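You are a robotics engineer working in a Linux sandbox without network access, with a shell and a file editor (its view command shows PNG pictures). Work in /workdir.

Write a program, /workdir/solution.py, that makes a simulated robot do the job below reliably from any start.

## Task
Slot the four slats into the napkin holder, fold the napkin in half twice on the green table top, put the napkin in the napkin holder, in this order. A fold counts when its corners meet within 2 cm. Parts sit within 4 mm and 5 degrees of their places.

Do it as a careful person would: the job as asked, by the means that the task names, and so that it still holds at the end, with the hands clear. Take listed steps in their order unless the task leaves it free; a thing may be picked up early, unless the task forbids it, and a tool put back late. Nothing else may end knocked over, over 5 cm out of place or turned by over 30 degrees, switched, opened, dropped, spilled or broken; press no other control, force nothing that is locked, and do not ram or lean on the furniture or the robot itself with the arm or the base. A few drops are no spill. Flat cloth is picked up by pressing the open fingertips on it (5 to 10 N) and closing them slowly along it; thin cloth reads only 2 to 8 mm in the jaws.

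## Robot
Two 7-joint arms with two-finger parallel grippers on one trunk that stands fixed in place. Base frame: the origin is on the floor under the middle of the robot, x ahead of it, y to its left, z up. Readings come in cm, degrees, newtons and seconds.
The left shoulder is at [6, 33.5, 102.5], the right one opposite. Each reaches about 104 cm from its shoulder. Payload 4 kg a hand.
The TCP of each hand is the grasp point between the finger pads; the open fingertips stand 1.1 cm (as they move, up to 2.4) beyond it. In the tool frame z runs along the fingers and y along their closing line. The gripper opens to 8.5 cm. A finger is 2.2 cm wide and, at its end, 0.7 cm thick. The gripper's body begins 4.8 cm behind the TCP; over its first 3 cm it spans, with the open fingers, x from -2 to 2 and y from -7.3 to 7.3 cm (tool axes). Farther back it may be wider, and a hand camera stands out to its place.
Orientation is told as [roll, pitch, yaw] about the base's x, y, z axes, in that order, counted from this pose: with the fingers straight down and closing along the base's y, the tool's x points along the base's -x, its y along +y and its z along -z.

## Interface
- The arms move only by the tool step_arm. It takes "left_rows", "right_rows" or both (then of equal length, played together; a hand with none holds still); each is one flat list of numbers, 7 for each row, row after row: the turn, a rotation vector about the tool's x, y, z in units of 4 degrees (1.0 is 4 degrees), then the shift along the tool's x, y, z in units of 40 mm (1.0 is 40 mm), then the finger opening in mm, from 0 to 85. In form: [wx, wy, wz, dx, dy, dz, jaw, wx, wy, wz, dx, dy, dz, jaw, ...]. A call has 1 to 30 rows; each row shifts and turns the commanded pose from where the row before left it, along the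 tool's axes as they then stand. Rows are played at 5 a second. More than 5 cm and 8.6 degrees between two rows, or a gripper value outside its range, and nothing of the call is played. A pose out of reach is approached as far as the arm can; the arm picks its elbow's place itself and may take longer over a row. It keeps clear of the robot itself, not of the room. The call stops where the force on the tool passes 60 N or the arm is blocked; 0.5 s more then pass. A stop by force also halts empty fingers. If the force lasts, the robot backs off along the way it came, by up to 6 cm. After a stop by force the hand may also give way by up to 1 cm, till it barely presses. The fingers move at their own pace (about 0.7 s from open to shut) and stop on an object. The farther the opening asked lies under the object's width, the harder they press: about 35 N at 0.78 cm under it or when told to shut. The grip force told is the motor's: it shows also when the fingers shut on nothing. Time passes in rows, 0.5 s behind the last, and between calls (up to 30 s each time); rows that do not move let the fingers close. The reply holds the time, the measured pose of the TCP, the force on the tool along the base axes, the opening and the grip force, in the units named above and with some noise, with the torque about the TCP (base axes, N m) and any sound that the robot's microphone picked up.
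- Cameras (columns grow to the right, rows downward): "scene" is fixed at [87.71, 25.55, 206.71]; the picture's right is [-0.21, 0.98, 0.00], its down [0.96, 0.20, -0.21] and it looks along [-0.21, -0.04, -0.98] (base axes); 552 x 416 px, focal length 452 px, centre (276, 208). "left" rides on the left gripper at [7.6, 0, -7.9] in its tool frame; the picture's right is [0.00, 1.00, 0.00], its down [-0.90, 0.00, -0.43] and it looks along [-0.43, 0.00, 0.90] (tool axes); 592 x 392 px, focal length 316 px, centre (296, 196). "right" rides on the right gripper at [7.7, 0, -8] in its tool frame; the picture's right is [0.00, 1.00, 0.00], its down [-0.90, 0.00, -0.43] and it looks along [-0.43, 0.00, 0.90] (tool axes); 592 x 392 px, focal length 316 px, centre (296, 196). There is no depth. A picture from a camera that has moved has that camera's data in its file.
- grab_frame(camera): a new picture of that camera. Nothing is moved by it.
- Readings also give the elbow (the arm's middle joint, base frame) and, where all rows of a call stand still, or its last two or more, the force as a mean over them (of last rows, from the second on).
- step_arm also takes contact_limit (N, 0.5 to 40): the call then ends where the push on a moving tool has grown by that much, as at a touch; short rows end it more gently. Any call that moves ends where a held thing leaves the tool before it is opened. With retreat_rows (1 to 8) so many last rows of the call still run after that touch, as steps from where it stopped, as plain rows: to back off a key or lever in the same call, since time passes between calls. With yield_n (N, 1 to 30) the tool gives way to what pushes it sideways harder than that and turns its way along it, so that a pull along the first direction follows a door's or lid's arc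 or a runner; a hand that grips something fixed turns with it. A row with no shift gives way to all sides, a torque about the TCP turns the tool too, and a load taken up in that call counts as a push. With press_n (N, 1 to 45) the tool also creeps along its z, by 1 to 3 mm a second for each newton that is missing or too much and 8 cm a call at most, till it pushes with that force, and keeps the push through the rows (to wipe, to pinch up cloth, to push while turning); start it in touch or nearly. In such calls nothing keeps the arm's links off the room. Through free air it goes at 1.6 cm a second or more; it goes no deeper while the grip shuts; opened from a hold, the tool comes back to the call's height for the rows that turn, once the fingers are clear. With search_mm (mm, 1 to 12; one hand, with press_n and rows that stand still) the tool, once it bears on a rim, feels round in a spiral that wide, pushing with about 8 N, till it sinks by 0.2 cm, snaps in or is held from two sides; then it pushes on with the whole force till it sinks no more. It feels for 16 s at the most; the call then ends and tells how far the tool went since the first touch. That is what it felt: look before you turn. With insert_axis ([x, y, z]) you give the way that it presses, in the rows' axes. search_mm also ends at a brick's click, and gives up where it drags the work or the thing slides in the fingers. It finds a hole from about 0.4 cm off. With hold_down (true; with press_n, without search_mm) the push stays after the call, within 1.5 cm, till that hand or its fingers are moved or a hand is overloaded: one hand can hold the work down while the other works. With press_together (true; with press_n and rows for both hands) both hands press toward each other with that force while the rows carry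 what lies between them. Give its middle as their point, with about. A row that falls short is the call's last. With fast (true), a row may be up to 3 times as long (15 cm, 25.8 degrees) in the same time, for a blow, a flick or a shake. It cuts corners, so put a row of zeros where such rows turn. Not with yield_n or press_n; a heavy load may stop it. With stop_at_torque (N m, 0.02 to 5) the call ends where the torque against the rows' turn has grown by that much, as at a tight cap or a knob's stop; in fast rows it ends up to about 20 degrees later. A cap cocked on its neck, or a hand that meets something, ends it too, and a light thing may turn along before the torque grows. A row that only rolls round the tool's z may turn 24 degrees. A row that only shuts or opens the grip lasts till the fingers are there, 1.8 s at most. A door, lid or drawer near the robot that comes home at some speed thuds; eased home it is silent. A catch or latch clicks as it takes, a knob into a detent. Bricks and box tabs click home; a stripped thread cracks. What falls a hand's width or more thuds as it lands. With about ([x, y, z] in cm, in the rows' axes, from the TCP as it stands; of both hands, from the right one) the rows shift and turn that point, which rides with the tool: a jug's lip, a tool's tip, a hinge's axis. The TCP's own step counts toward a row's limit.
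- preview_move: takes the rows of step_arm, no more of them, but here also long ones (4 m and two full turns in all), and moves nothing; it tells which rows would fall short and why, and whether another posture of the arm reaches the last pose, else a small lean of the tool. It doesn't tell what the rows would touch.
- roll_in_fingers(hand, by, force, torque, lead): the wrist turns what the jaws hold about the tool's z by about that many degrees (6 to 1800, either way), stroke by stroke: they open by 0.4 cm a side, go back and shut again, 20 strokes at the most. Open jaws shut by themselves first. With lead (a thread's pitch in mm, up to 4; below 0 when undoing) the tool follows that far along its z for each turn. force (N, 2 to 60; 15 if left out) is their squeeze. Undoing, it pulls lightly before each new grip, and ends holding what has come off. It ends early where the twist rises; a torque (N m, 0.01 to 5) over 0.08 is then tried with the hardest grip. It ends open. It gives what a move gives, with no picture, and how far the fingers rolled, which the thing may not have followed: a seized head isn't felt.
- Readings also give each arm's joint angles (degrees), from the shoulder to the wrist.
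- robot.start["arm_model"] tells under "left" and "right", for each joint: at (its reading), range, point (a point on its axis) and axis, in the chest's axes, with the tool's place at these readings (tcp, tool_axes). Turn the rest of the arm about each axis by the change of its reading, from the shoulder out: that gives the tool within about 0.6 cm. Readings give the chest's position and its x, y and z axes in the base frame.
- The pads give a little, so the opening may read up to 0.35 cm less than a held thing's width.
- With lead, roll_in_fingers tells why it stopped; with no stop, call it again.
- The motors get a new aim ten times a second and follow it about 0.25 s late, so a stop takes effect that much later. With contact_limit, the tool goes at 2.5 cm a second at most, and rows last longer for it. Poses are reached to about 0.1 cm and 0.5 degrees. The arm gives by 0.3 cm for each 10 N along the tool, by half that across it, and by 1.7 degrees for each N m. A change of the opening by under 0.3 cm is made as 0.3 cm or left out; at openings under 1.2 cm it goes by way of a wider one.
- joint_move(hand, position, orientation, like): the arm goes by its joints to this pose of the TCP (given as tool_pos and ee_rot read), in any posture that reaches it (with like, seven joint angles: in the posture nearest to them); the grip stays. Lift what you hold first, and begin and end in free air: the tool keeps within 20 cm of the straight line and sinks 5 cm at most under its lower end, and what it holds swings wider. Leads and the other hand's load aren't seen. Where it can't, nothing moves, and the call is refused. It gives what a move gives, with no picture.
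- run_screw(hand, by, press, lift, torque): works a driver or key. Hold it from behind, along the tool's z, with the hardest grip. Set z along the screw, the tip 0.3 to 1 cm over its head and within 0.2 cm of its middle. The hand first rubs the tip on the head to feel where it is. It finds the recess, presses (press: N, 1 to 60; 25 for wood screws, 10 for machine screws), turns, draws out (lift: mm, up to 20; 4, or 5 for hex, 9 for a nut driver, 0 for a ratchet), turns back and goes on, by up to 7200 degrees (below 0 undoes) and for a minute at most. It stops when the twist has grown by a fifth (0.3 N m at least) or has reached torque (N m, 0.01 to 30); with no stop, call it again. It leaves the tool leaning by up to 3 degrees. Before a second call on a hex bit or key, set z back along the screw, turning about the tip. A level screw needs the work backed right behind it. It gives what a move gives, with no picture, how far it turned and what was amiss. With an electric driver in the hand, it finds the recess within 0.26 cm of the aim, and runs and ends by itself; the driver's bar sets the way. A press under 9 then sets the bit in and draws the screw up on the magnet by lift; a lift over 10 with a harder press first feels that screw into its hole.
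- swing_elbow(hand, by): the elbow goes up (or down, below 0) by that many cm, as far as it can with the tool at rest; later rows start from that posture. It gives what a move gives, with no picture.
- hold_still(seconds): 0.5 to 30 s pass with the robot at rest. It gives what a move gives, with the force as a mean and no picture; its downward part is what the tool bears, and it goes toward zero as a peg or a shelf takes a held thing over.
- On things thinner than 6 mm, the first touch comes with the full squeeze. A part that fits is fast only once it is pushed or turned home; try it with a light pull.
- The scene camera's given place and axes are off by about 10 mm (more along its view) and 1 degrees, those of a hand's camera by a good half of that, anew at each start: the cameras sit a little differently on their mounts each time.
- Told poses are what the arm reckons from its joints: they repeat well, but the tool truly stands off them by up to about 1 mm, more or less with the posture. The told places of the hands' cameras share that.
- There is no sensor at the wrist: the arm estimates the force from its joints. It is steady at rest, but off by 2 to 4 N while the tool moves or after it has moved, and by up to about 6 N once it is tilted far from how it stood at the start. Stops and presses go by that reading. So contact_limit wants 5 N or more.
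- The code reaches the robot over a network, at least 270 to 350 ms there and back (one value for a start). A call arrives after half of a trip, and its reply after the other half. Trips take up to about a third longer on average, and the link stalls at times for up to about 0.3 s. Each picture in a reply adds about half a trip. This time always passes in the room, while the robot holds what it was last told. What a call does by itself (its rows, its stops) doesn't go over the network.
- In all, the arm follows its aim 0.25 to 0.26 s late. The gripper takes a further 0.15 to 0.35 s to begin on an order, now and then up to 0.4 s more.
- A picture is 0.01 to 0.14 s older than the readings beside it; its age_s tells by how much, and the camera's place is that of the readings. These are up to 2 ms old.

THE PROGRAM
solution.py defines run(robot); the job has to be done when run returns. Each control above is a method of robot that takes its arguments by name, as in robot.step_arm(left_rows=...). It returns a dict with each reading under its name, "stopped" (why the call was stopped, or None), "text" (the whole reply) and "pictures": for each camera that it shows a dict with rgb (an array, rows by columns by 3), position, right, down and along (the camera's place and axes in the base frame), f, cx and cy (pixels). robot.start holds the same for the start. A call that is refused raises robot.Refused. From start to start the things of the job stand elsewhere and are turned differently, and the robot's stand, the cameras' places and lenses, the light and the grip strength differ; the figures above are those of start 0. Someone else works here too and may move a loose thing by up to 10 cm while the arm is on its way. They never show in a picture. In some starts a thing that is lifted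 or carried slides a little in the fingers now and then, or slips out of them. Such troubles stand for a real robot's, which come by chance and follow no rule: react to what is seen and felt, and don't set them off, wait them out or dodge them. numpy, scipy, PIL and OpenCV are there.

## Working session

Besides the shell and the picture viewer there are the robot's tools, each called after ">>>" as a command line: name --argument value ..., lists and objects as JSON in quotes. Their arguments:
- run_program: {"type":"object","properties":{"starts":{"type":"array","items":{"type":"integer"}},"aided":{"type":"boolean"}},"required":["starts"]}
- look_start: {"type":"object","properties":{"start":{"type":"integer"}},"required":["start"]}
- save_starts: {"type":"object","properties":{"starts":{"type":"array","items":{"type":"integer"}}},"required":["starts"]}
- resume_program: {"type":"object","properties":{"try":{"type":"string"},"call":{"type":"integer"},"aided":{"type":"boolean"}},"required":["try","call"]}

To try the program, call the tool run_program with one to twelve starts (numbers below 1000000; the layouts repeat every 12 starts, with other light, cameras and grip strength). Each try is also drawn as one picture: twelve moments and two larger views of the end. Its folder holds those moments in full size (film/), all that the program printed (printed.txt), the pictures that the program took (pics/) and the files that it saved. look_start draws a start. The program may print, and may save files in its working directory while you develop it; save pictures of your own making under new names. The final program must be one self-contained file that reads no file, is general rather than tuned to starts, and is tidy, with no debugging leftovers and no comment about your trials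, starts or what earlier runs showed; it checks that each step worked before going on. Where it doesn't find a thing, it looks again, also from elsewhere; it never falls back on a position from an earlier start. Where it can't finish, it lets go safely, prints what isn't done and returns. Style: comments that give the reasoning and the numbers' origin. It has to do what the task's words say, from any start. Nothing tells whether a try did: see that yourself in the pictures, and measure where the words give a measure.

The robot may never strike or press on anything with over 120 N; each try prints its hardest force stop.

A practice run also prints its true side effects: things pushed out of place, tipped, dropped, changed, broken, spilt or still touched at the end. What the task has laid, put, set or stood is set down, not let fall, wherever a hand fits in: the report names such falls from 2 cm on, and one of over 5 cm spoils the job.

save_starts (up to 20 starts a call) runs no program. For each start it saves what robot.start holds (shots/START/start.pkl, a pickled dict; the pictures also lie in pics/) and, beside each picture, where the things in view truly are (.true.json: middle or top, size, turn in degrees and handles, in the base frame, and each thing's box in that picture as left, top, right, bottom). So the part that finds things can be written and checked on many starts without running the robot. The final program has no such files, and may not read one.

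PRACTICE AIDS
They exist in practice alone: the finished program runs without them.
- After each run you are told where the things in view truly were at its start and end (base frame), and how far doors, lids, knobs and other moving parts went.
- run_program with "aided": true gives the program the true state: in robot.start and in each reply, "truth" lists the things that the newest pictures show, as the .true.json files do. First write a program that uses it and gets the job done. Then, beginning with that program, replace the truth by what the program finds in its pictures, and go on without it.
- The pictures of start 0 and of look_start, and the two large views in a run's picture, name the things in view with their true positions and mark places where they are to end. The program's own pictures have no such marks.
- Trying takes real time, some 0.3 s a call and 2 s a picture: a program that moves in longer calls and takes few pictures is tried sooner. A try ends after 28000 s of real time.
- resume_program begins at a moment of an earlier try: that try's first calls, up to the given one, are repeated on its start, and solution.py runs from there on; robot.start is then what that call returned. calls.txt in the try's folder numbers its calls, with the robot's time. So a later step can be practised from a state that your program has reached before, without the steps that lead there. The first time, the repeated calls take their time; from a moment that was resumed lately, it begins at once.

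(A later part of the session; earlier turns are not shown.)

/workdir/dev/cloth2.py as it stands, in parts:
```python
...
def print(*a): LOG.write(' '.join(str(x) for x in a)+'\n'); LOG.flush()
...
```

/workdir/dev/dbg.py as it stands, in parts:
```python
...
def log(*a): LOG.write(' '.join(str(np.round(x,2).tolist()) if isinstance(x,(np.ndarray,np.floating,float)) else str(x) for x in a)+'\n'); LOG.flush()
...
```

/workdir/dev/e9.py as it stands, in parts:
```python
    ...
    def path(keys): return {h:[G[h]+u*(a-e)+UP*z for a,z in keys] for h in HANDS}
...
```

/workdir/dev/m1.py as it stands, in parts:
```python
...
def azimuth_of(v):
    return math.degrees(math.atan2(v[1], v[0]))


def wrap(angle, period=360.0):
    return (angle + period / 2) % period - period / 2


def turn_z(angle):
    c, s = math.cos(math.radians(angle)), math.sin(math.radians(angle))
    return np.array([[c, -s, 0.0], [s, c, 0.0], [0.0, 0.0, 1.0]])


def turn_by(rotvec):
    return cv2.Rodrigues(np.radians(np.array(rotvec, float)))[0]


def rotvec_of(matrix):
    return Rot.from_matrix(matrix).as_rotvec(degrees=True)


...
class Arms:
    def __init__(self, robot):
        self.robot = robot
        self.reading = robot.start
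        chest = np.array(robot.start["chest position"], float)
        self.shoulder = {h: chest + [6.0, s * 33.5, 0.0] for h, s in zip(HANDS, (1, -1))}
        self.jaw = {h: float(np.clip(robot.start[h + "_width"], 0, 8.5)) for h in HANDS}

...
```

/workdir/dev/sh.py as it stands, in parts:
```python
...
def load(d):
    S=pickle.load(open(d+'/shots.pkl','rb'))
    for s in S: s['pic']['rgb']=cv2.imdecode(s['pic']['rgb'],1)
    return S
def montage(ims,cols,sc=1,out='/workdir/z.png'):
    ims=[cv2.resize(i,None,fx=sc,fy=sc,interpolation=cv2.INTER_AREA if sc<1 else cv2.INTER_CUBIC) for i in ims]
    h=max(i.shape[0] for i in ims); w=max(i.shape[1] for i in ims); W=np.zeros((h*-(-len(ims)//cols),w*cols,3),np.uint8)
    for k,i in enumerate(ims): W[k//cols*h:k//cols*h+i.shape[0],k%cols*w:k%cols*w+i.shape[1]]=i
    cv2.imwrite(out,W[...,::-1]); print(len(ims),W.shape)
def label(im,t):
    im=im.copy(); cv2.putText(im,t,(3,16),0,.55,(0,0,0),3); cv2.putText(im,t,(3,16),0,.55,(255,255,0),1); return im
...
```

View /workdir/z.png

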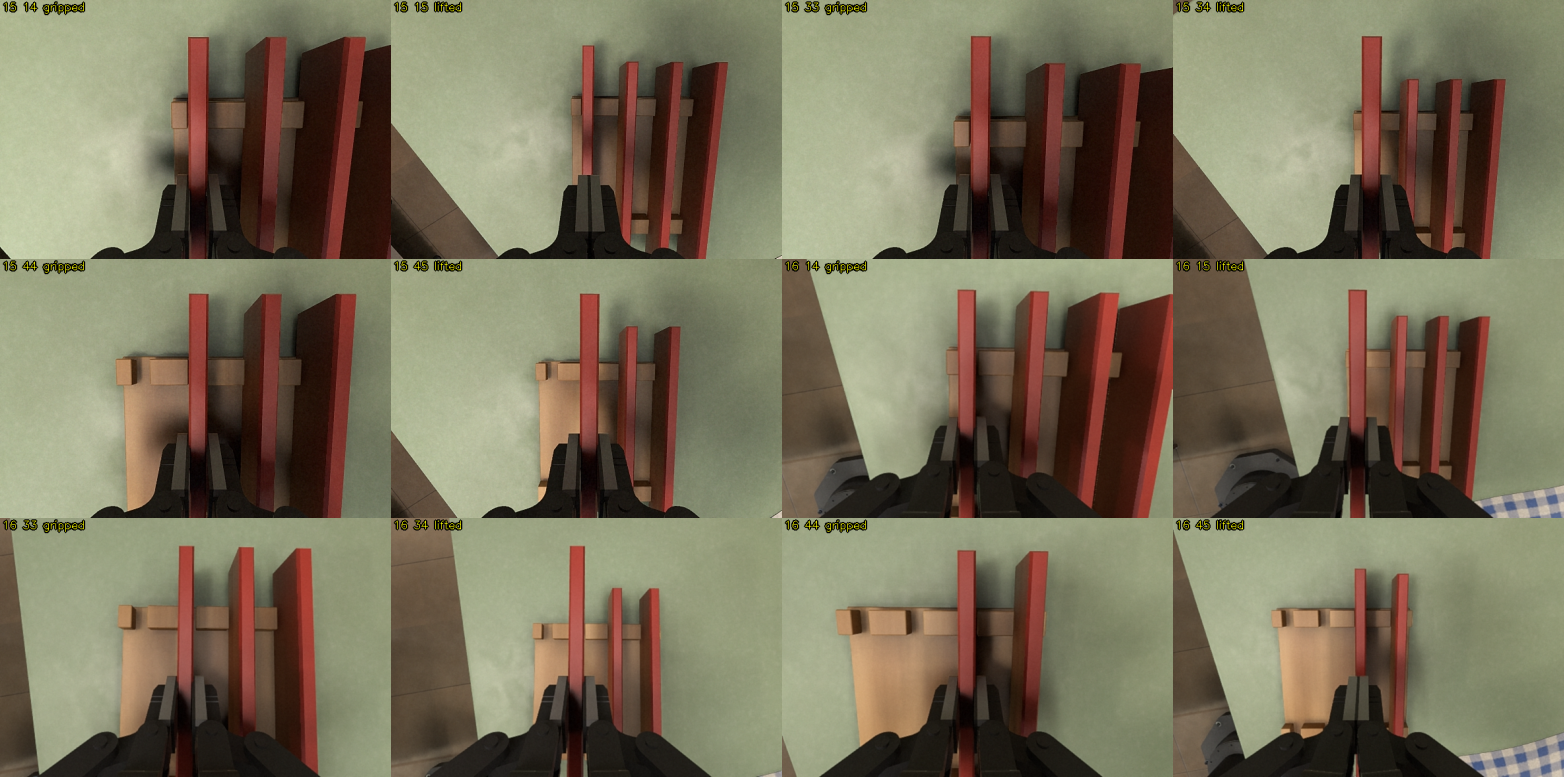

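```bash
cd /workdir; cat > /tmp/b.py <<'EOF'
import sys; sys.path.insert(0,'/workdir/dev')
from sh import *
import json
ims=[]
def chart(rgbs,t):
    H=np.zeros((240,300))
    for rgb in rgbs:
        f=cv2.GaussianBlur(rgb,(0,0),.8).reshape(-1,3).astype(float)+4; f=f[f.max(1)>40]
        a=np.log(f[:,0]/f[:,1]); b=np.log(f[:,1]/f[:,2])
        H+=np.histogram2d(-b,a,bins=(240,300),range=((-1.2,1.2),(-1,2)))[0]
    im=cv2.applyColorMap((np.log1p(H)/np.log1p(H).max()*255).astype(np.uint8),cv2.COLORMAP_TURBO)[...,::-1].copy()
    for x in range(0,300,50): im[:,x]=im[:,x]//2+100
    for y in range(20,240,50): im[y]=im[y]//2+100
    return label(im,t)
for n in range(12):
    S=pickle.load(open(f'/workdir/shots/{n}/start.pkl','rb'))['pictures']
    ims.append(chart([S['scene']['rgb']],f'{n} scene'))
for d in sorted(glob.glob('/workdir/runs/017*'))[:4]:
    S=load(d)
    for c in('left','right'): ims.append(chart([s['pic']['rgb'] for s in S if s['cam']==c][::3],d[-2:]+c))
montage(ims,5,1)
EOF
python3 /tmp/b.py
```

```text
20 (960, 1500, 3)
```

View /workdir/z.png

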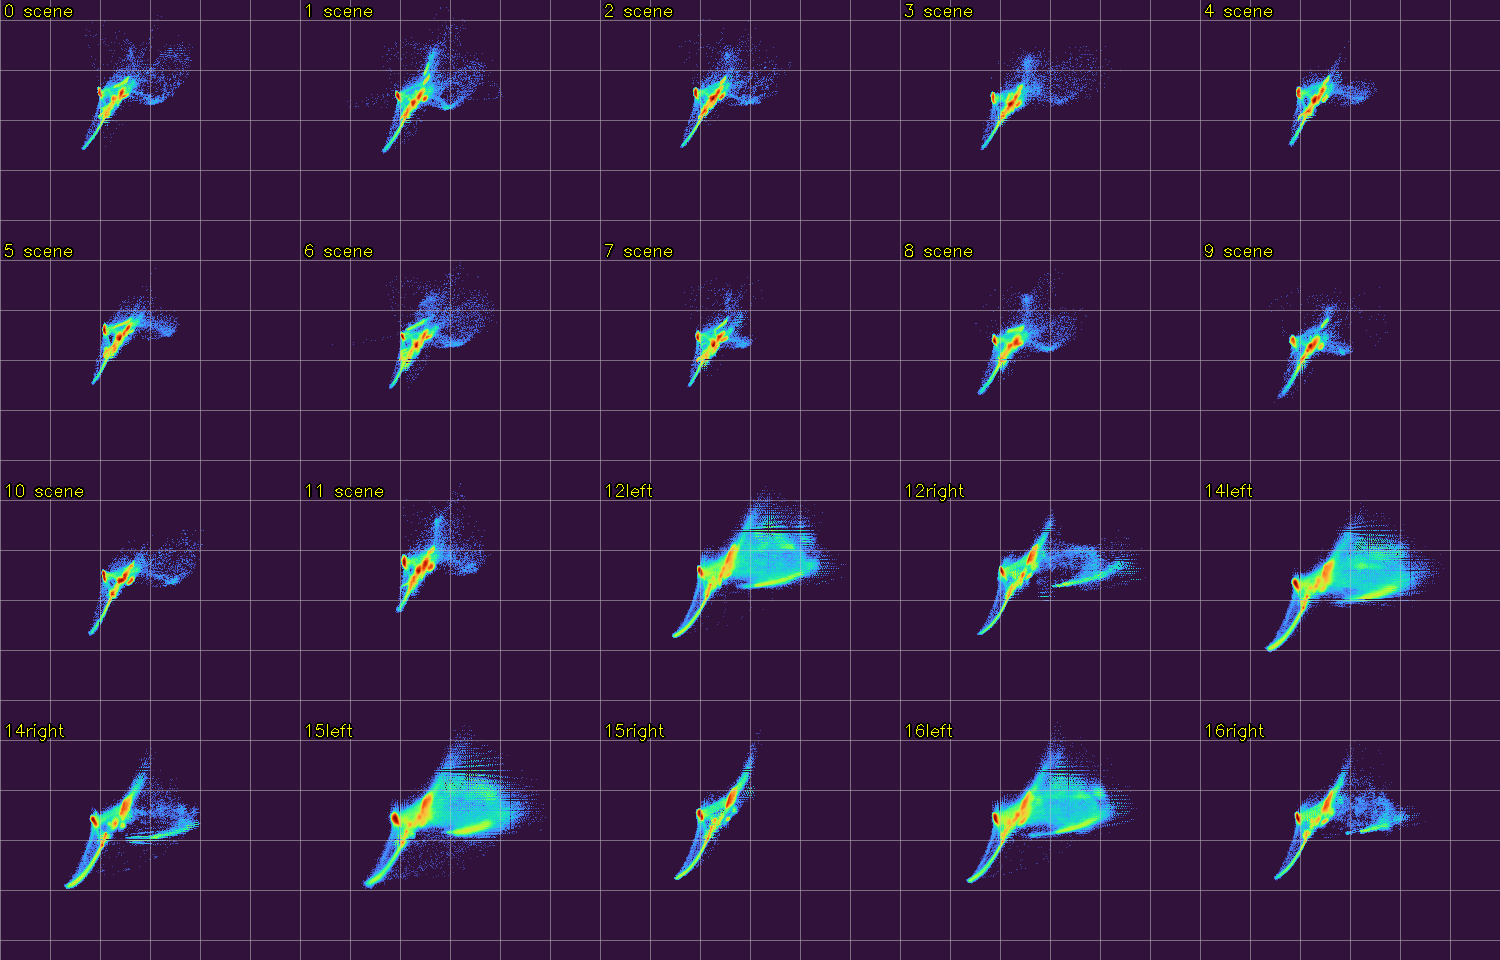

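```bash
cd /workdir; cat > dev/v1.py <<'EOF'
class Camera:
    def __init__(self, spread):
        self.fix = np.zeros(6)
        self.spread = np.repeat(spread, 3)
        self.green = None


class View:
    def __init__(self, camera, picture):
        self.camera = camera
        self.told = (np.array(picture["position"], float),
                     np.array([picture["right"], picture["down"], picture["along"]], float).T)
        self.f, self.centre = picture["f"], np.array([picture["cx"], picture["cy"]]) - 0.5
        self.rgb = np.asarray(picture["rgb"], np.float32)
        self.size = np.array(self.rgb.shape[1::-1])
        smooth = cv2.GaussianBlur(self.rgb, (0, 0), 0.7) + 4
        tint = np.log(smooth[..., :2] / smooth[..., 1:])
        bright = smooth.max(2)
        if camera.green is None:
            lit = tint[(bright > 60) & (tint[..., 1] > 0.08)]
            greenness = lit[:, 1] - 3 * lit[:, 0]
            camera.green = np.median(lit[greenness > np.percentile(greenness, 90)], axis=0)
            for _ in range(3):
                camera.green = np.median(lit[np.linalg.norm(lit - camera.green, axis=1) < 0.07], axis=0)
        a, b = np.moveaxis(tint - camera.green, 2, 0)
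        self.green = (np.abs(a) < 0.11) & (b > -0.09 + 0.7 * np.maximum(a, 0)) & (bright > 35)
        self.red = (a - 0.45 * b > 0.45) & (bright > 25)
        self.wood = (a > 0.16) & (b > 0.7 * a - 0.24) & ~self.red & (bright > 45)
        self.blue = (b < -0.38) & (a < 0.05) & (bright > 35)
        self.dark = (bright < 62) & ~self.red & ~self.green

    def pose(self, fix=None):
        fix = self.camera.fix if fix is None else fix
        place, axes = self.told
        return place + axes @ fix[:3], axes @ turn_by(fix[3:])

    def project(self, points, fix=None):
        place, axes = self.pose(fix)
        local = (points - place) @ axes
        return self.centre + self.f * local[..., :2] / np.maximum(local[..., 2:], 0.5)

    def on_level(self, pixels, z):
        place, axes = self.pose()
        pixels = np.asarray(pixels, float)
        rays = np.concatenate([(pixels - self.centre) / self.f, np.ones(pixels.shape[:-1] + (1,))], -1) @ axes.T
        return place + rays * (z - place[2]) / np.minimum(rays[..., 2:], -0.05)

    def at(self, mask, pixels, outside=False):
        cell = np.rint(pixels).astype(int)
        inside = ((cell >= 0) & (cell < self.size)).all(-1)
        cell = np.clip(cell, 0, self.size - 1)
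        return np.where(inside, mask[cell[..., 1], cell[..., 0]], outside)

    def cover(self, things):
        mask = np.zeros(self.rgb.shape[:2], np.uint8)
        for thing in things:
            for middle, half in thing.boxes:
                corners = np.clip(self.project(thing.world(middle + CUBE * half)), -4000, 4000)
                cv2.fillConvexPoly(mask, cv2.convexHull(np.rint(corners * 8).astype(np.int32)), 1, shift=3)
        return mask > 0


CUBE = np.array([[x, y, z] for x in (-1, 1) for y in (-1, 1) for z in (-1, 1)], float)


class Thing:
    def __init__(self, boxes, place, axes):
        self.boxes, self.place, self.axes = boxes, np.array(place, float), axes

    def world(self, points):
        return self.place + points @ self.axes.T

    def local(self, points):
        return (points - self.place) @ self.axes

    def moved(self, change):
        return Thing(self.boxes, self.place + self.axes @ change[:3], self.axes @ turn_by(change[3:6]))

    def distance(self, points):
        local = self.local(points)
        excess = np.array([np.abs(local - middle) - half for middle, half in self.boxes])
        return (np.linalg.norm(np.maximum(excess, 0), axis=-1) + np.minimum(excess.max(-1), 0)).min(0)

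    def outline(self, view):
        eye = self.local(view.pose()[0])
        points, along, middles = [], [], []
        for middle, half in self.boxes:
            facing = np.array([eye - middle < -half, eye - middle > half])
            for k, i, j in ((0, 1, 2), (1, 2, 0), (2, 0, 1)):
                for si, sj in ((0, 0), (0, 1), (1, 0), (1, 1)):
                    if facing[si, i] != facing[sj, j]:
                        count = max(3, int(half[k] / 0.2))
                        edge = np.tile(middle, (count, 1))
                        edge[:, k] += (half[k] - 0.1) * np.linspace(-1, 1, count + 2)[1:-1]
                        edge[:, i] += (2 * si - 1) * half[i]
                        edge[:, j] += (2 * sj - 1) * half[j]
                        points.append(edge)
                        along.append(edge + 0.05 * np.eye(3)[k])
                        middles.append(np.tile(middle, (count, 1)))
        points = np.vstack(points)
        pixels, along, middles = (view.project(self.world(np.vstack(p))) for p in (points, along, middles))
        normals = (along - pixels)[:, ::-1] * [1, -1]
        normals /= np.linalg.norm(normals, axis=1, keepdims=True) + 1e-9
        normals *= np.sign(((pixels - middles) * normals).sum(1))[:, None]
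        keep = ((pixels > 5) & (pixels < view.size - 6)).all(1)
        if len(self.boxes) > 1:
            keep &= ~view.at(view.cover([self]), pixels + 2.5 * normals)
        return points[keep], pixels[keep], normals[keep]


def find_edges(view, pixels, normals, inner, outer, reach):
    steps = np.arange(-reach - 3, reach + 3.5)
    line = pixels[:, None] + steps[:, None] * normals[:, None]
    inside, outside = view.at(inner, line), view.at(outer, line)
    crossing = inside[:, 1:-5] & inside[:, 2:-4] & outside[:, 5:-1] & outside[:, 6:] 
    cost = np.where(crossing, np.abs(steps[3:-3]), np.inf)
    found = np.isfinite(cost.min(1))
    offset = steps[3:-3][cost.argmin(1)]
    fine = np.arange(-3.5, 3.6, 0.5)
    for _ in range(3):
        line = (pixels[:, None] + (offset[:, None] + fine)[..., None] * normals[:, None]).astype(np.float32)
        colour = cv2.remap(view.rgb, line[..., 0], line[..., 1], cv2.INTER_LINEAR, borderMode=cv2.BORDER_REPLICATE)
        near, far = colour[:, :3].mean(1), colour[:, -3:].mean(1)
        if MODE == 0:
            axis = near - far
        else:
            mid = near + far
            axis = near - far - mid * ((near - far) * mid).sum(1, keepdims=True) / ((mid * mid).sum(1, keepdims=True) + 1e-6)
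        share = ((colour - far[:, None]) * axis[:, None]).sum(2) / (((near - far) * axis).sum(1)[:, None] + 1e-6)
        offset = offset + np.clip(0.5 * share[:, 3:-3].sum(1) - 2.25, -1.5, 1.5)
    return found, offset

MODE = 1
def fit(thing, views, colours, freedom, reaches=(12, 8, 5, 3, 2, 2), cameras=()):
    spread = np.concatenate([freedom] + [c.spread for c in cameras])
    free = np.flatnonzero(spread)
    x = np.concatenate([np.zeros(6)] + [c.fix for c in cameras])

    for reach in reaches:
        matches, total = [], 0
        for view in views:
            points, pixels, normals = thing.moved(x).outline(view)
            if len(points):
                found, offset = find_edges(view, pixels, normals, *colours(view), reach)
                matches.append((view, points[found], normals[found], (pixels * normals).sum(1)[found] + offset[found]))
                total += len(points)

        def misfit(x):
            moved = thing.moved(x)
            fixes = {c: x[6 + 6 * i:12 + 6 * i] for i, c in enumerate(cameras)}
            return np.concatenate([np.zeros(0)] + [(v.project(moved.world(p), fixes.get(v.camera)) * n).sum(1) - edge
                                                   for v, p, n, edge in matches])

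        for _ in range(2):
            error = misfit(x)
            slope = np.array([(misfit(x + 0.01 * np.eye(len(x))[i]) - error) / 0.01 for i in free]).T
            weight = 0.1 / (1 + (error / (0.3 * reach)) ** 2)
            normal = slope.T @ (slope * weight[:, None]) + np.diag(spread[free] ** -2.0)
            x[free] -= np.linalg.solve(normal, slope.T @ (weight * error) + x[free] / spread[free] ** 2)
        for i, camera in enumerate(cameras):
            camera.fix = x[6 + 6 * i:12 + 6 * i].copy()
    fitted = thing.moved(x)
    error = misfit(x)
    fitted.support = (np.abs(error) < 1.2).sum() / max(total, 1)
    fitted.doubt = np.zeros(len(x)); fitted.doubt[free] = np.sqrt(np.diag(np.linalg.inv(normal)))
    fitted.rms = 1.48 * np.median(np.abs(error)) if len(error) else 9
    fitted.matches = matches; fitted.error = error
    return fitted


def holder_boxes(side=12.0, core=2.15, cheek=0.7, post=3.2, base=1.0):
    boxes = [([0, 0, -base / 2], [side, side, base / 2])]
    for sx, sy in CUBE[::2, :2]:
        for x, y, a, b in ((core / 2, core / 2, core, core), (cheek / 2, core + cheek / 2, cheek, cheek),
                           (core + cheek / 2, cheek / 2, cheek, cheek)):
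            boxes.append(([sx * (side - x), sy * (side - y), post / 2], [a / 2, b / 2, post / 2]))
    return np.array(boxes, float)


HOLDER = holder_boxes()
SLAT = np.array([([0, 0, 0], [9.65, 0.45, 2.0])])
def holder_colours(view): return view.wood, view.green
def slat_colours(view): return view.red, ~view.red & ~view.dark
EOF
cat > dev/t1.py <<'EOF'
import sys,time; sys.path.insert(0,'/workdir/dev')
from sh import *
exec(open('/workdir/dev/m1.py').read()); exec(open('/workdir/dev/v1.py').read())
np.set_printoptions(precision=2,suppress=True,linewidth=200)
def tr(s,name): return [t for t in s['truth'] if t['name']==name and 'centre' in t]
def overlay(v,T,sc=1):
    im=v.rgb.astype(np.uint8).copy(); im=cv2.resize(im,None,fx=sc,fy=sc,interpolation=cv2.INTER_CUBIC)
    for t in T:
        p,px,n=t.outline(v)
        for q in px: cv2.circle(im,tuple(np.rint((q+.5)*sc-.5).astype(int)),0 if sc<2 else 1,(0,255,255),-1)
    return im
def classes(v):
    im=np.full(v.rgb.shape,128,np.uint8)
    for m,c in((v.green,(0,160,0)),(v.wood,(255,200,80)),(v.red,(255,0,0)),(v.blue,(0,0,255)),(v.dark,(0,0,0))): im[m]=c
    return im
def calib(S,boxes=HOLDER):
    cams={'left':Camera((.5,.6)),'right':Camera((.5,.6)),'scene':Camera((1.2,1.))}
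    V=[View(cams[s['cam']],s['pic']) for s in S if s['tag']=='cal' and s['cam']!='scene']
    H=tr(S[0],'napkin holder')[0]; T=Thing(boxes,[*H['centre'][:2],75],turn_z(H['yaw']))
    F=fit(T,V,holder_colours,[2,2,1,0,0,3],(20,14,10,6,4,3,2,2),[cams['left'],cams['right']])
    return cams,V,T,F
if __name__=='__main__':
  for MODE in (0,1):
    for d in sorted(glob.glob('/workdir/runs/017*')):
        S=load(d); t=time.time(); cams,V,T,F=calib(S)
        print(d[-2:],F.place-T.place,round(wrap(azimuth_of(F.axes[:,0])-azimuth_of(T.axes[:,0])),2),'sup %.2f rms %.2f mean %.2f'%(F.support,F.rms,np.median(F.error)),cams['left'].fix,cams['right'].fix,'%.1fs'%(time.time()-t))
  print(F.doubt)
  montage([overlay(v,[F]) for v in V[::2]]+[classes(v) for v in V[::2]],4,.66)
EOF
python3 dev/t1.py
```

```text
12 [-0.02  0.06  0.41] 0.2 sup 0.84 rms 0.62 mean 0.03 [-0.09  0.05 -0.78 -0.12  0.27  0.  ] [ 0.12  0.09  0.37  0.06  0.67 -0.01] 0.7s
14 [-0.12  0.    0.25] 0.21 sup 0.79 rms 0.82 mean 0.02 [ 0.1  -0.07 -0.13 -0.27  0.31  0.  ] [ 0.09 -0.34  0.41  0.44 -0.   -0.42] 0.7s
15 [-0.01 -0.02  0.19] -0.78 sup 0.81 rms 0.74 mean 0.04 [-0.26 -0.74  0.27  0.13  0.43  0.04] [ 0.07 -0.22 -0.45 -0.43  0.24  0.28] 0.6s
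16 [0.   0.03 0.1 ] 0.27 sup 0.84 rms 0.67 mean 0.06 [ 0.42 -0.13 -0.67 -0.4   0.72 -0.12] [ 0.08  0.08 -0.06  0.42 -0.18  0.54] 0.6s
19 [-0.08 -0.02  0.02] 0.02 sup 0.86 rms 0.70 mean 0.05 [-0.4  -0.25  0.13 -0.27 -0.03 -0.66] [-0.14 -0.04  0.27  0.06 -0.22  0.36] 0.6s
21 [-0.    0.01 -0.09] -0.78 sup 0.86 rms 0.61 mean 0.05 [ 0.7   0.03 -0.67 -0.33  0.35  0.35] [ 0.32  0.49 -0.17 -0.4   0.39 -0.33] 0.6s
12 [-0.01  0.07  0.34] 0.16 sup 0.82 rms 0.64 mean 0.01 [-0.07  0.05 -0.53 -0.13  0.24  0.08] [ 0.11  0.05  0.63 -0.    0.68  0.05] 0.7s
14 [-0.11 -0.    0.25] 0.2 sup 0.77 rms 0.81 mean -0.05 [ 0.14  0.   -0.02 -0.18  0.28 -0.06] [ 0.14 -0.34  0.58  0.44 -0.06 -0.37] 0.8s
15 [ 0.01 -0.02  0.04] -0.79 sup 0.82 rms 0.79 mean -0.03 [-0.2  -0.74  0.56  0.1   0.37  0.07] [ 0.09 -0.24 -0.15 -0.46  0.22  0.29] 0.7s
16 [ 0.01  0.03 -0.01] 0.21 sup 0.83 rms 0.66 mean -0.00 [ 0.43 -0.1  -0.37 -0.38  0.69 -0.01] [ 0.09  0.06  0.23  0.38 -0.2   0.63] 0.7s
19 [-0.07 -0.03 -0.02] 0.06 sup 0.84 rms 0.55 mean 0.02 [-0.5  -0.19  0.32 -0.21  0.1  -0.7 ] [-0.09 -0.07  0.51 -0.01 -0.28  0.38] 0.8s
21 [ 0.01  0.01 -0.21] -0.75 sup 0.81 rms 0.44 mean 0.03 [ 0.8  -0.01 -0.35 -0.4   0.22  0.36] [ 0.4   0.49  0.13 -0.39  0.28 -0.31] 0.7s
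[0.02 0.02 0.08 0.   0.   0.36 0.13 0.13 0.08 0.19 0.2  0.36 0.14 0.14 0.09 0.21 0.2  0.36]
8 (518, 1564, 3)
```

View /workdir/z.png

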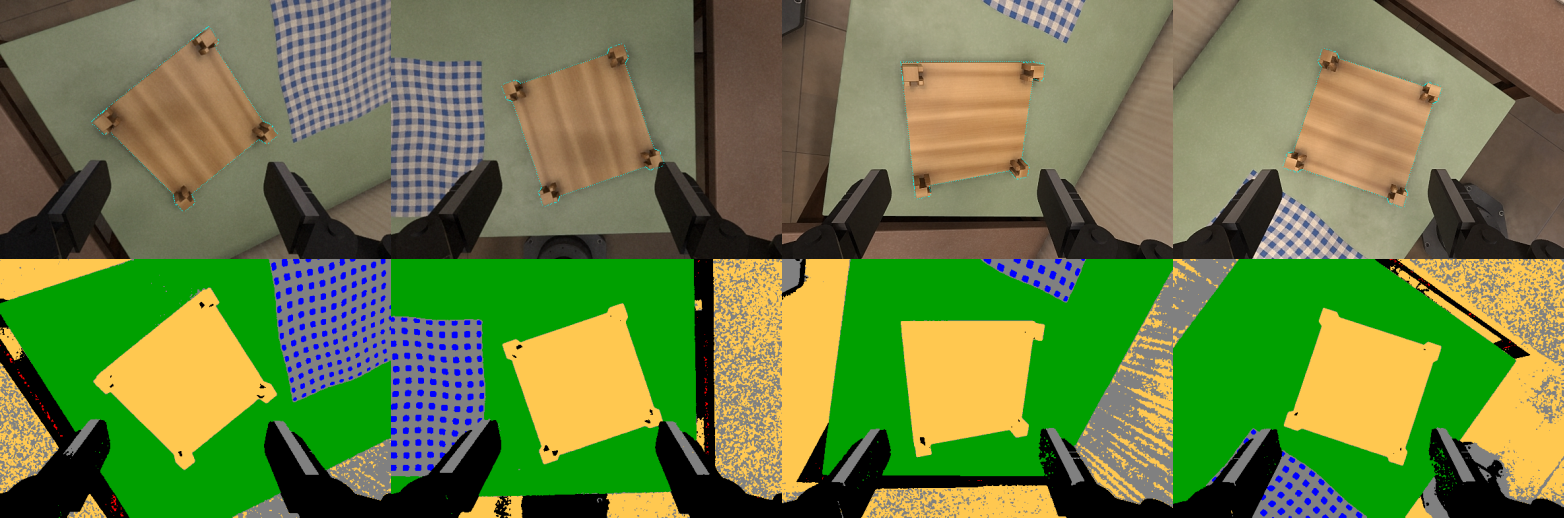

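```bash
cd /workdir; cat > /tmp/c.py <<'EOF'
exec(open('/workdir/dev/t1.py').read().split("if __name__")[0])
ims=[]
for d in sorted(glob.glob('/workdir/runs/017*'))[:2]:
    S=load(d); cams,V,T,F=calib(S)
    s=[s for s in S if s['tag']=='rack'][0]; v=View(cams['left'],s['pic']); p,R,w=s['pose']['left']
    print(w,(v.told[0]-p)@R,v.told[1].T@R)
    G=Thing(np.array([([0,sg*(4.25+.35),1.1-1.875],[1.1,.35,1.875]) for sg in(1,-1)]),p,R)
    im=overlay(v,[G],4); ims.append(np.hstack([im[920:1500,250:850],im[920:1500,1500:2100]]))
montage(ims,1,1)
EOF
python3 /tmp/c.py
```

```text
8.51 [ 7.61  0.02 -8.04] [[-0.    1.   -0.  ]
 [-0.9  -0.   -0.43]
 [-0.43  0.    0.9 ]]
8.53 [ 7.64  0.02 -7.89] [[-0.    1.    0.  ]
 [-0.9  -0.   -0.43]
 [-0.43 -0.    0.9 ]]
2 (1160, 1200, 3)
```

View /workdir/z.png

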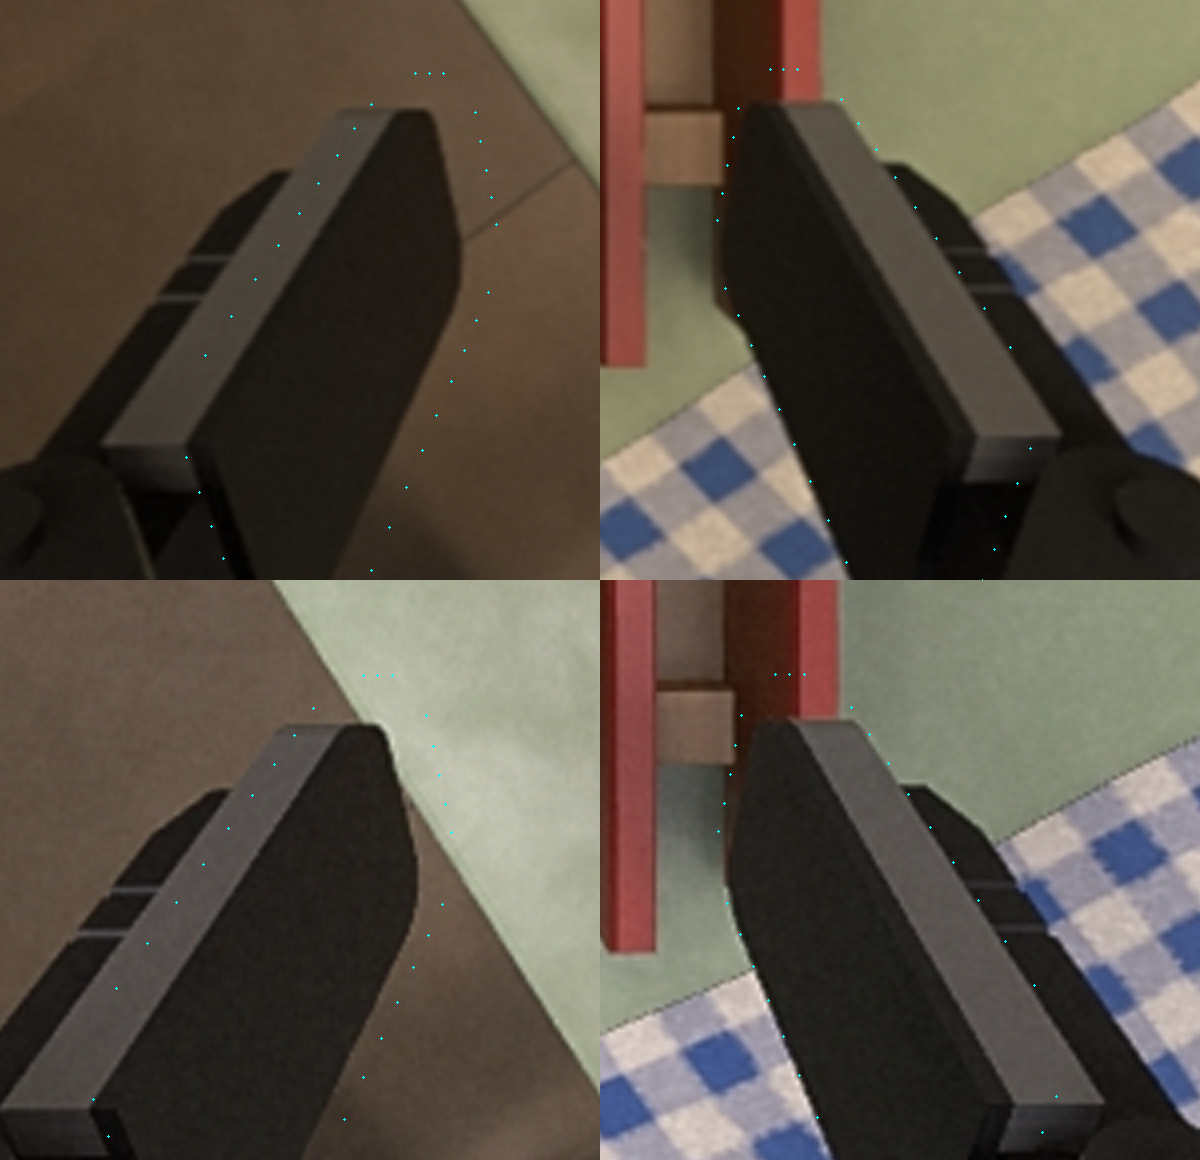

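```bash
cd /workdir; cat > /tmp/d.py <<'EOF'
exec(open('/workdir/dev/t1.py').read().split("if __name__")[0])
from scipy.optimize import least_squares
# finger edges: (start,end,outward) in tool axes for +y finger
def edges(g):
    xa,zb,yc,zd=g
    return [([xa,4.25,-1.2],[xa,4.25,.4],[-1,-1,0]),([-.55,4.25,zb],[.55,4.25,zb],[0,-1,1]),([1.1,yc,-.1],[1.1,yc,.55],[1,1,0]),([1.0,4.42,zd],[1.0,4.8,zd],[1,0,1])]
def samples(g):
    P,A,O,K=[],[],[],[]
    for sg in(1,-1):
        for k,(a,b,o) in enumerate(edges(g)):
            a,b,o=(np.array(q)*[1,sg,1] for q in(a,b,o))
            for t in np.linspace(0,1,5): P.append(a+(b-a)*t); A.append(b-a); O.append(o); K.append(k)
    return np.array(P),np.array(A),np.array(O,float),np.array(K)
g0=[-1.1,1.0,5.0,.85]
DATA=[]
for d in sorted(glob.glob('/workdir/runs/017*')):
    S=load(d); cams,V,T,F=calib(S); FM=[]
    SS=[s for s in S if s['tag']=='cal' and s['cam']!='scene']
    for s,v in zip(SS,V):
        p,R,w=s['pose'][s['cam']]; P,A,O,K=samples(g0); pr=lambda Q:v.project(p+Q@R.T)
        px=pr(P); n=(pr(P+.05*A)-px)[:,::-1]*[1,-1]; n/=np.linalg.norm(n,axis=1,keepdims=True); n*=np.sign(((pr(P+.05*O)-px)*n).sum(1))[:,None]
        MODE=0; f,off=find_edges(v,px,n,~v.green&~v.wood&~v.red,v.green,14); MODE=1
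        FM.append((v,p,R,f,n,(px*n).sum(1)+off))
    DATA.append((d,cams,V,T,F,FM))
def res(x,det=False):
    g=x[:4]; HB=x[4]; P,A,O,K=samples(g); out=[]; fr=[]; hr=[]
    for i,(d,cams,V,T,F,FM) in enumerate(DATA):
        y=x[5+i*39:5+(i+1)*39]; fx={cams['left']:y[:6],cams['right']:y[6:12]}; H=Thing(HOLDER,T.place+[y[12],y[13],0],T.axes@turn_z(y[14]))
        out+=[y[:12]/.55,y[12:14]/.04,y[14:15]/.3,y[15:]/.06]
        for j,(v,p,n,e) in enumerate(F.matches):
            r=(v.project(H.world(p)+y[15+3*j:18+3*j],fx[v.camera])*n).sum(1)-e+HB; out.append(r); hr.append(r)
        for v,p,R,f,n,e in FM:
            r=((v.project(p+P@R.T,fx[v.camera])*n).sum(1)-e); out.append(r[f]); fr.append((r[f],K[f]))
    if det: return hr,fr
    return np.concatenate(out)
x0=np.r_[g0,0,np.concatenate([np.r_[c['left'].fix,c['right'].fix,np.zeros(27)] for d,c,*_ in DATA])]
x=x0.copy()
for it in range(8):
    r=res(x); J=np.array([(res(x+.01*e)-r)/.01 for e in np.eye(len(x))]).T if it in(0,4) else J; w=1/(1+(r/(3 if it<3 else 1))**2)
    x-=np.linalg.solve(J.T@(J*w[:,None]),J.T@(w*r))
print(x[:5]); hr,fr=res(x,1); print('holder rms',1.48*np.median(np.abs(np.concatenate(hr))))
r=np.concatenate([a for a,b in fr]); K=np.concatenate([b for a,b in fr]); print([(k,(K==k).sum(),round(1.48*np.median(np.abs(r[K==k])),2)) for k in range(4)])
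for i,(d,*_) in enumerate(DATA): y=x[5+i*39:5+(i+1)*39]; print(d[-2:],y[:6],y[6:12],y[12:15],'nuis',y[15:].std().round(3),y[15:].reshape(2,4,3).mean(1).ravel())
pickle.dump(x,open('/tmp/joint.pkl','wb'))
EOF
time python3 /tmp/d.py
```

```text
[-0.96  0.93  4.98  0.86 -0.  ]
holder rms 0.4162108107866639
[(0, np.int64(324), np.float64(2.25)), (1, np.int64(369), np.float64(2.15)), (2, np.int64(381), np.float64(2.17)), (3, np.int64(396), np.float64(1.68))]
12 [ 0.21  0.15 -0.26  0.07 -0.18  0.49] [0.15 0.16 0.88 0.1  0.54 0.46] [ 0.01  0.02 -0.26] nuis 0.058 [-0.01  0.1   0.08  0.02 -0.02  0.06]
14 [ 0.38 -0.15  0.31 -0.35 -0.11  0.21] [ 0.23 -0.42  0.8   0.26 -0.19 -0.06] [-0.01 -0.   -0.13] nuis 0.075 [-0.18 -0.    0.02  0.02 -0.   -0.02]
15 [-0.15 -0.86  0.68 -0.02  0.29  0.04] [ 0.4  -0.28 -0.08 -0.49 -0.19  0.24] [ 0.01 -0.01 -0.74] nuis 0.057 [ 0.06  0.03  0.01 -0.03 -0.08 -0.04]
16 [ 0.43 -0.1  -0.38 -0.35  0.68 -0.02] [ 0.22  0.27  0.21  0.63 -0.43  0.62] [-0.    0.    0.23] nuis 0.05 [ 0.04  0.05 -0.01 -0.03 -0.02 -0.04]
19 [-0.45 -0.41  0.3  -0.47  0.06 -0.92] [-0.07 -0.05  0.46  0.07 -0.35  0.2 ] [-0.04 -0.02  0.25] nuis 0.039 [-0.05 -0.03 -0.    0.    0.01  0.  ]
21 [ 0.75 -0.06 -0.56 -0.42  0.23 -0.02] [ 0.31  0.53 -0.07 -0.35  0.37 -0.72] [-0.    0.01 -0.37] nuis 0.048 [ 0.01  0.   -0.02 -0.04  0.   -0.07]
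real	0m9.214s
user	0m9.421s
sys	0m0.370s
```

```bash
cd /workdir; cat > /tmp/e.py <<'EOF'
exec(open('/workdir/dev/t1.py').read().split("if __name__")[0])
np.set_printoptions(precision=3)
import json
for d in sorted(glob.glob('/workdir/runs/017*'))[:2]:
    S=load(d)
    for c in('left','right'):
      print(json.load(open(d+f'/pics/000_{c}.json')))
      for s in [s for s in S if s['cam']==c][:9]:
        P=s['pic']; A=np.array([P['right'],P['down'],P['along']]).T; p,R,w=s['pose'][c]
        print(c[0],s['tag'],(np.array(P['position'])-p)@R,rotvec_of(R.T@A@np.array([[0,-.9029,-.43],[1,0,0],[0,-.43,.9029]]).T),w,P.get('age_s'))
EOF
python3 /tmp/e.py
```

```text
{'position': [37.15, 43.79, 113.68], 'right': [-0.0007, 1.0, 0.001], 'down': [0.9018, 0.0001, 0.432], 'along': [0.432, 0.0012, -0.9018], 'f': 316.3, 'cx': 296.0, 'cy': 196.0, 'age_s': 0.051}
l cal [ 7.738 -0.004 -7.897] [-0.099 -0.124 -0.172] 8.51 0.047
l cal [ 7.564  0.011 -7.984] [-0.088 -0.008 -0.09 ] 8.51 0.042
l cal [ 7.672 -0.021 -7.923] [ 0.06   0.007 -0.111] 8.51 0.02
l cal [ 7.714 -0.001 -7.916] [ 0.027 -0.159 -0.121] 8.51 0.035
l rack [ 7.614  0.017 -8.044] [-0.149  0.169  0.041] 8.51 0.032
l over [ 7.628 -0.011 -7.945] [-0.072  0.073 -0.027] 2.97 0.04
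l near [ 7.619 -0.033 -7.927] [-0.081  0.056 -0.026] 2.55 0.024
l gripped [ 7.637 -0.002 -7.963] [-0.056  0.076 -0.066] 0.87 0.023
l lifted [ 7.629 -0.008 -7.924] [-0.058  0.086 -0.009] 0.87 0.024
{'position': [29.95, 0.2, 116.02], 'right': [0.0008, 1.0, 0.002], 'down': [0.9026, -0.0016, 0.4305], 'along': [0.4306, 0.0015, -0.9026], 'f': 316.3, 'cx': 296.0, 'cy': 196.0, 'age_s': 0.042}
r cal [ 7.681  0.062 -7.901] [ 0.009 -0.182 -0.04 ] 8.51 0.023
r cal [ 7.728  0.059 -7.947] [-0.009 -0.061 -0.213] 8.51 0.022
r cal [ 7.704 -0.075 -7.952] [-0.007  0.026 -0.155] 8.51 0.047
r cal [ 7.644 -0.04  -7.988] [ 0.072 -0.045 -0.084] 8.51 0.035
r over [ 7.706 -0.029 -7.988] [ 0.178 -0.349  0.15 ] 2.97 0.045
r near [ 7.678 -0.048 -7.938] [ 0.076 -0.043 -0.024] 2.55 0.036
r gripped [ 7.648 -0.061 -7.971] [ 0.02  -0.053  0.023] 0.92 0.034
r lifted [ 7.626 -0.105 -7.903] [ 0.044  0.062 -0.062] 0.92 0.052
r hover [ 7.741 -0.031 -7.974] [-0.051  0.103  0.018] 0.87 0.024
{'position': [43.94, 55.0, 111.84], 'right': [0.001, 1.0, -0.0001], 'down': [0.9024, -0.0008, 0.4307], 'along': [0.4307, -0.0006, -0.9024], 'f': 316.3, 'cx': 296.0, 'cy': 196.0, 'age_s': 0.036}
l cal [ 7.614 -0.028 -7.961] [ 0.097 -0.276  0.096] 8.53 0.019
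l cal [ 7.711  0.024 -7.94 ] [-0.072  0.036 -0.091] 8.53 0.039
l cal [ 7.644 -0.037 -7.841] [-0.046  0.021 -0.004] 8.53 0.044
l cal [ 7.649 -0.039 -7.873] [ 0.009 -0.117 -0.041] 8.53 0.028
l rack [ 7.642  0.021 -7.891] [ 0.004 -0.013  0.037] 8.53 0.045
l over [ 7.667  0.026 -7.913] [-0.03  -0.041 -0.025] 3.02 0.043
l near [ 7.666  0.024 -7.904] [-0.009 -0.014 -0.041] 2.63 0.037
l gripped [ 7.666  0.034 -7.881] [-0.08  -0.059  0.048] 0.94 0.014
l lifted [ 7.652  0.025 -7.823] [ 0.012 -0.06  -0.037] 0.86 0.018
{'position': [29.8, -1.34, 113.46], 'right': [0.0002, 1.0, -0.0016], 'down': [0.9026, 0.0005, 0.4306], 'along': [0.4306, -0.0016, -0.9026], 'f': 316.3, 'cx': 296.0, 'cy': 196.0, 'age_s': 0.019}
r cal [ 7.813  0.08  -7.91 ] [ 0.01  -0.121 -0.05 ] 8.53 0.038
r cal [ 7.708 -0.105 -7.853] [-0.028 -0.054 -0.072] 8.53 0.022
r cal [ 7.591 -0.101 -8.027] [0.051 0.05  0.138] 8.53 0.037
r cal [ 7.582  0.067 -7.951] [-0.008 -0.08  -0.152] 8.53 0.021
r over [ 7.592 -0.099 -8.015] [-0.048  0.052  0.019] 2.95 0.041
r near [ 7.602 -0.026 -8.007] [-0.013 -0.032 -0.003] 2.56 0.021
r gripped [ 7.586 -0.075 -8.023] [ 0.003 -0.001  0.006] 0.86 0.042
r lifted [ 7.56  -0.072 -8.017] [0.014 0.064 0.029] 0.86 0.033
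r hover [ 7.684 -0.086 -7.906] [ 0.004 -0.036 -0.034] 0.86 0.027
```

```bash
cd /workdir; sed -i "s/p,R,w=s\['pose'\]\[s\['cam'\]\]; P,A,O,K/R=v.told[1]@np.array([[0,-.9026,-.4306],[1,0,0],[0,-.4306,.9026]]).T; p=v.told[0]-R@[7.65,0,-7.94]; P,A,O,K/" /tmp/d.py; sed -i 's/v.green,14)/v.green,18)/' /tmp/d.py; cat >> /tmp/d.py <<'EOF'
for a,b in fr[:16]: print(np.round(a,1).tolist())
EOF
python3 /tmp/d.py | cut -c1-250
```

```text
[-1.02  0.91  4.94  0.79 -0.01]
holder rms 0.416701489342189
[(0, np.int64(342), np.float64(0.21)), (1, np.int64(371), np.float64(0.17)), (2, np.int64(382), np.float64(0.28)), (3, np.int64(409), np.float64(0.36))]
12 [ 0.24  0.15 -0.27  0.07 -0.22  0.51] [0.23 0.18 0.87 0.11 0.47 0.49] [ 0.01  0.02 -0.29] nuis 0.06 [-0.01  0.1   0.1   0.02 -0.02  0.06]
14 [ 0.35 -0.09  0.38 -0.31 -0.09  0.21] [ 0.21 -0.42  0.86  0.25 -0.18 -0.07] [-0.01 -0.   -0.12] nuis 0.075 [-0.17 -0.   -0.02  0.03 -0.01 -0.08]
15 [-0.18 -0.76  0.72  0.05  0.31 -0.14] [ 0.35 -0.2  -0.07 -0.44 -0.15  0.05] [ 0.01 -0.02 -0.55] nuis 0.065 [ 0.06  0.04  0.01 -0.03 -0.08 -0.07]
16 [ 0.43 -0.1  -0.37 -0.35  0.68 -0.17] [ 0.23  0.28  0.21  0.63 -0.43  0.47] [-0.   -0.    0.38] nuis 0.051 [ 0.04  0.05  0.   -0.03 -0.02 -0.04]
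19 [-0.44 -0.38  0.31 -0.44  0.03 -0.98] [-0.05  0.02  0.43  0.13 -0.36  0.16] [-0.06 -0.02  0.3 ] nuis 0.037 [-0.04 -0.03  0.03  0.01  0.01 -0.  ]
21 [ 0.71 -0.   -0.63 -0.39  0.26  0.07] [ 0.33  0.52 -0.08 -0.36  0.36 -0.64] [-0.    0.02 -0.45] nuis 0.045 [ 0.01 -0.   -0.02 -0.06  0.01  0.  ]
[0.8, 8.0, 9.7, 0.3, 0.1, -0.0, -0.0, -0.2, -0.2, -0.0, -2.9, 0.1, 0.0, 0.1, 0.1, 0.0, 0.1, 0.5, -0.4, -0.5, -18.1, -0.4, 0.2, 0.1, 0.1, -0.0, -0.2, -0.2, -0.3, -0.3, -0.1, 0.0, -0.1, 0.0, 0.3, 0.3, -0.1, -0.2, 0.2, 0.0]
[-0.0, 0.0, 0.0, 0.0, -0.0, -0.1, -0.1, -0.3, -0.3, -0.2, -3.3, 0.2, 0.2, 0.1, 0.0, 6.7, -4.4, 0.2, 0.2, 0.1, 0.0, 0.0, -0.1, -0.0, 0.5, -0.1, -0.1, 0.2, -2.6]
[0.2, -0.0, -0.1, -0.1, -0.2, -0.1, -2.8, 0.1, 0.1, 0.3, 0.2, 0.1, 0.1, 0.6, -0.4, -0.3, 0.4, 0.0, -0.0, 0.0, -0.1, -0.0, 0.6, -0.1, -0.1, 0.2, -0.1]
[9.1, 0.1, 0.1, 0.1, 0.0, 0.2, 0.5, -0.2, -0.2, 0.2, 0.2, 0.1, 0.1, -0.1, -0.1, -0.1, -0.1, -0.2, -0.1, 0.0, 0.0, 0.3, 0.5, -0.1, -0.0, 0.2, -0.2]
[-0.0, 0.1, 0.1, -0.1, -0.0, 0.2, 0.2, 0.2, 0.2, 0.2, -2.6, 0.2, 0.2, 0.3, 0.2, 0.4, 0.0, -0.2, -0.1, -0.1, -0.0, 0.1, 0.1, 0.1, 0.3, -0.0, -0.1, 0.1, -0.0, -0.1, 0.3, 0.2, 0.4, 2.8, 3.2, -0.2, -0.2, -0.2]
[-0.0, 0.1, 0.1, -0.0, -2.6, 0.3, 0.2, 0.2, 0.2, 0.3, -0.2, -0.4, -0.3, -0.3, -7.7, 0.1, 0.1, -0.1, 0.1, 2.7, -9.0, -0.2, -0.2, -0.2]
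[-20.9, -18.2, -15.0, -1.8, -0.0, 0.2, -0.0, -0.0, 0.1, 0.2, 2.7, 2.3, -0.1, -0.2, -0.2]
[-0.2, -0.1, -0.3, -2.9, 0.2, 0.1, 0.2, 0.3, 0.4, -0.1, -0.3, -0.2, -0.1, 0.0, 0.2, 0.1, 0.2, 0.5, -0.0, 0.1, 0.2, 0.0, -0.1, 0.0, -0.1, -0.1, 0.0, 2.9, 3.9]
[-0.3, -0.4, -0.3, 0.1, -0.2, -0.1, -0.1, -0.2, 0.0, -0.2, 0.3, 0.1, 0.2, 0.1, 0.0, 0.1, 0.4, 0.0, 0.2, 0.1, 0.2, 0.1, -0.4, -0.6, -0.4, 0.0, 3.0, -0.0, -0.2, -0.2, 0.6, -0.8]
[-0.0, -0.2, -0.0, -0.1, 0.1, -0.4, -0.2, -0.5, -0.4, 0.8, 0.1, 0.0, 0.7, -0.5, -0.3, -0.5, -0.2, -0.1, 0.1, 0.3, -0.1, 0.0, 0.0, 0.0, -0.0, -0.3, -0.0, -0.1, -0.1, 0.6, -0.9]
[0.3, 0.2, 0.1, 0.3, 0.1, 0.1, -0.4, -0.4, -0.5, -0.1, 0.6, 0.2, 0.2, 0.4, -0.4, -0.2, -0.2, -0.1, -0.1, -0.2, -0.3, 0.0, 0.1, -0.2, 0.3, 3.2, -0.1, -0.0, -0.0, 0.5, -0.2]
[-1.0, 0.1, -0.0, -0.0, 0.2, 0.2, -0.0, 0.2, 0.1, -0.0, -0.4, -0.1, 0.9, 0.1, 0.3, 0.6, -0.2, 0.0, -0.1, -0.1, -0.0, 0.0, -0.2, -0.2, 0.1, 3.2, -11.6, 0.5, -0.4]
[-0.0, 0.0, -0.0, 0.2, 0.2, -0.1, -0.2, 0.1, -0.1, -0.1, -0.1, -0.3, 0.1, -0.1, 1.1, 0.1, -0.0, 0.9, -0.4, -0.4, -0.1, -0.3, 0.1, -0.3, 0.9, 0.3, 0.3, 5.6, 0.2, 0.2, 0.1, -0.0, -0.2, 3.1, 8.2, 6.5, -0.1, -0.0, 0.1]
[0.3, 0.3, 0.2, 0.2, 0.5, 0.2, -0.1, 0.2, -0.3, -0.1, -0.2, -0.3, 1.3, -0.0, 0.1, 0.8, -0.5, -0.5, 0.9, 0.1, 0.3, 0.1, -4.4, -8.1, 0.0, -0.2, -0.1, 3.4, 1.8, 6.9, 1.6, -0.1, -0.0]
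[-17.9, -15.7, -13.0, -10.1, -7.5, -19.5, -26.3, -20.6, -15.6, -12.3, -16.3, -18.4, -17.5, -22.0]
[0.3, 0.5, -0.2, 0.2, 0.0, 0.1, -0.4, -0.0, 0.0, -0.2, 1.2, -0.1, -0.2, 0.8, -0.3, -0.3, -0.1, -0.4, 0.0, -0.1, 0.9, 0.1, 0.3, 0.2, 0.2, 0.3, -0.1, -0.1, -0.2, 3.4, 8.4, 1.5, -0.1, -0.0, 0.1]
```

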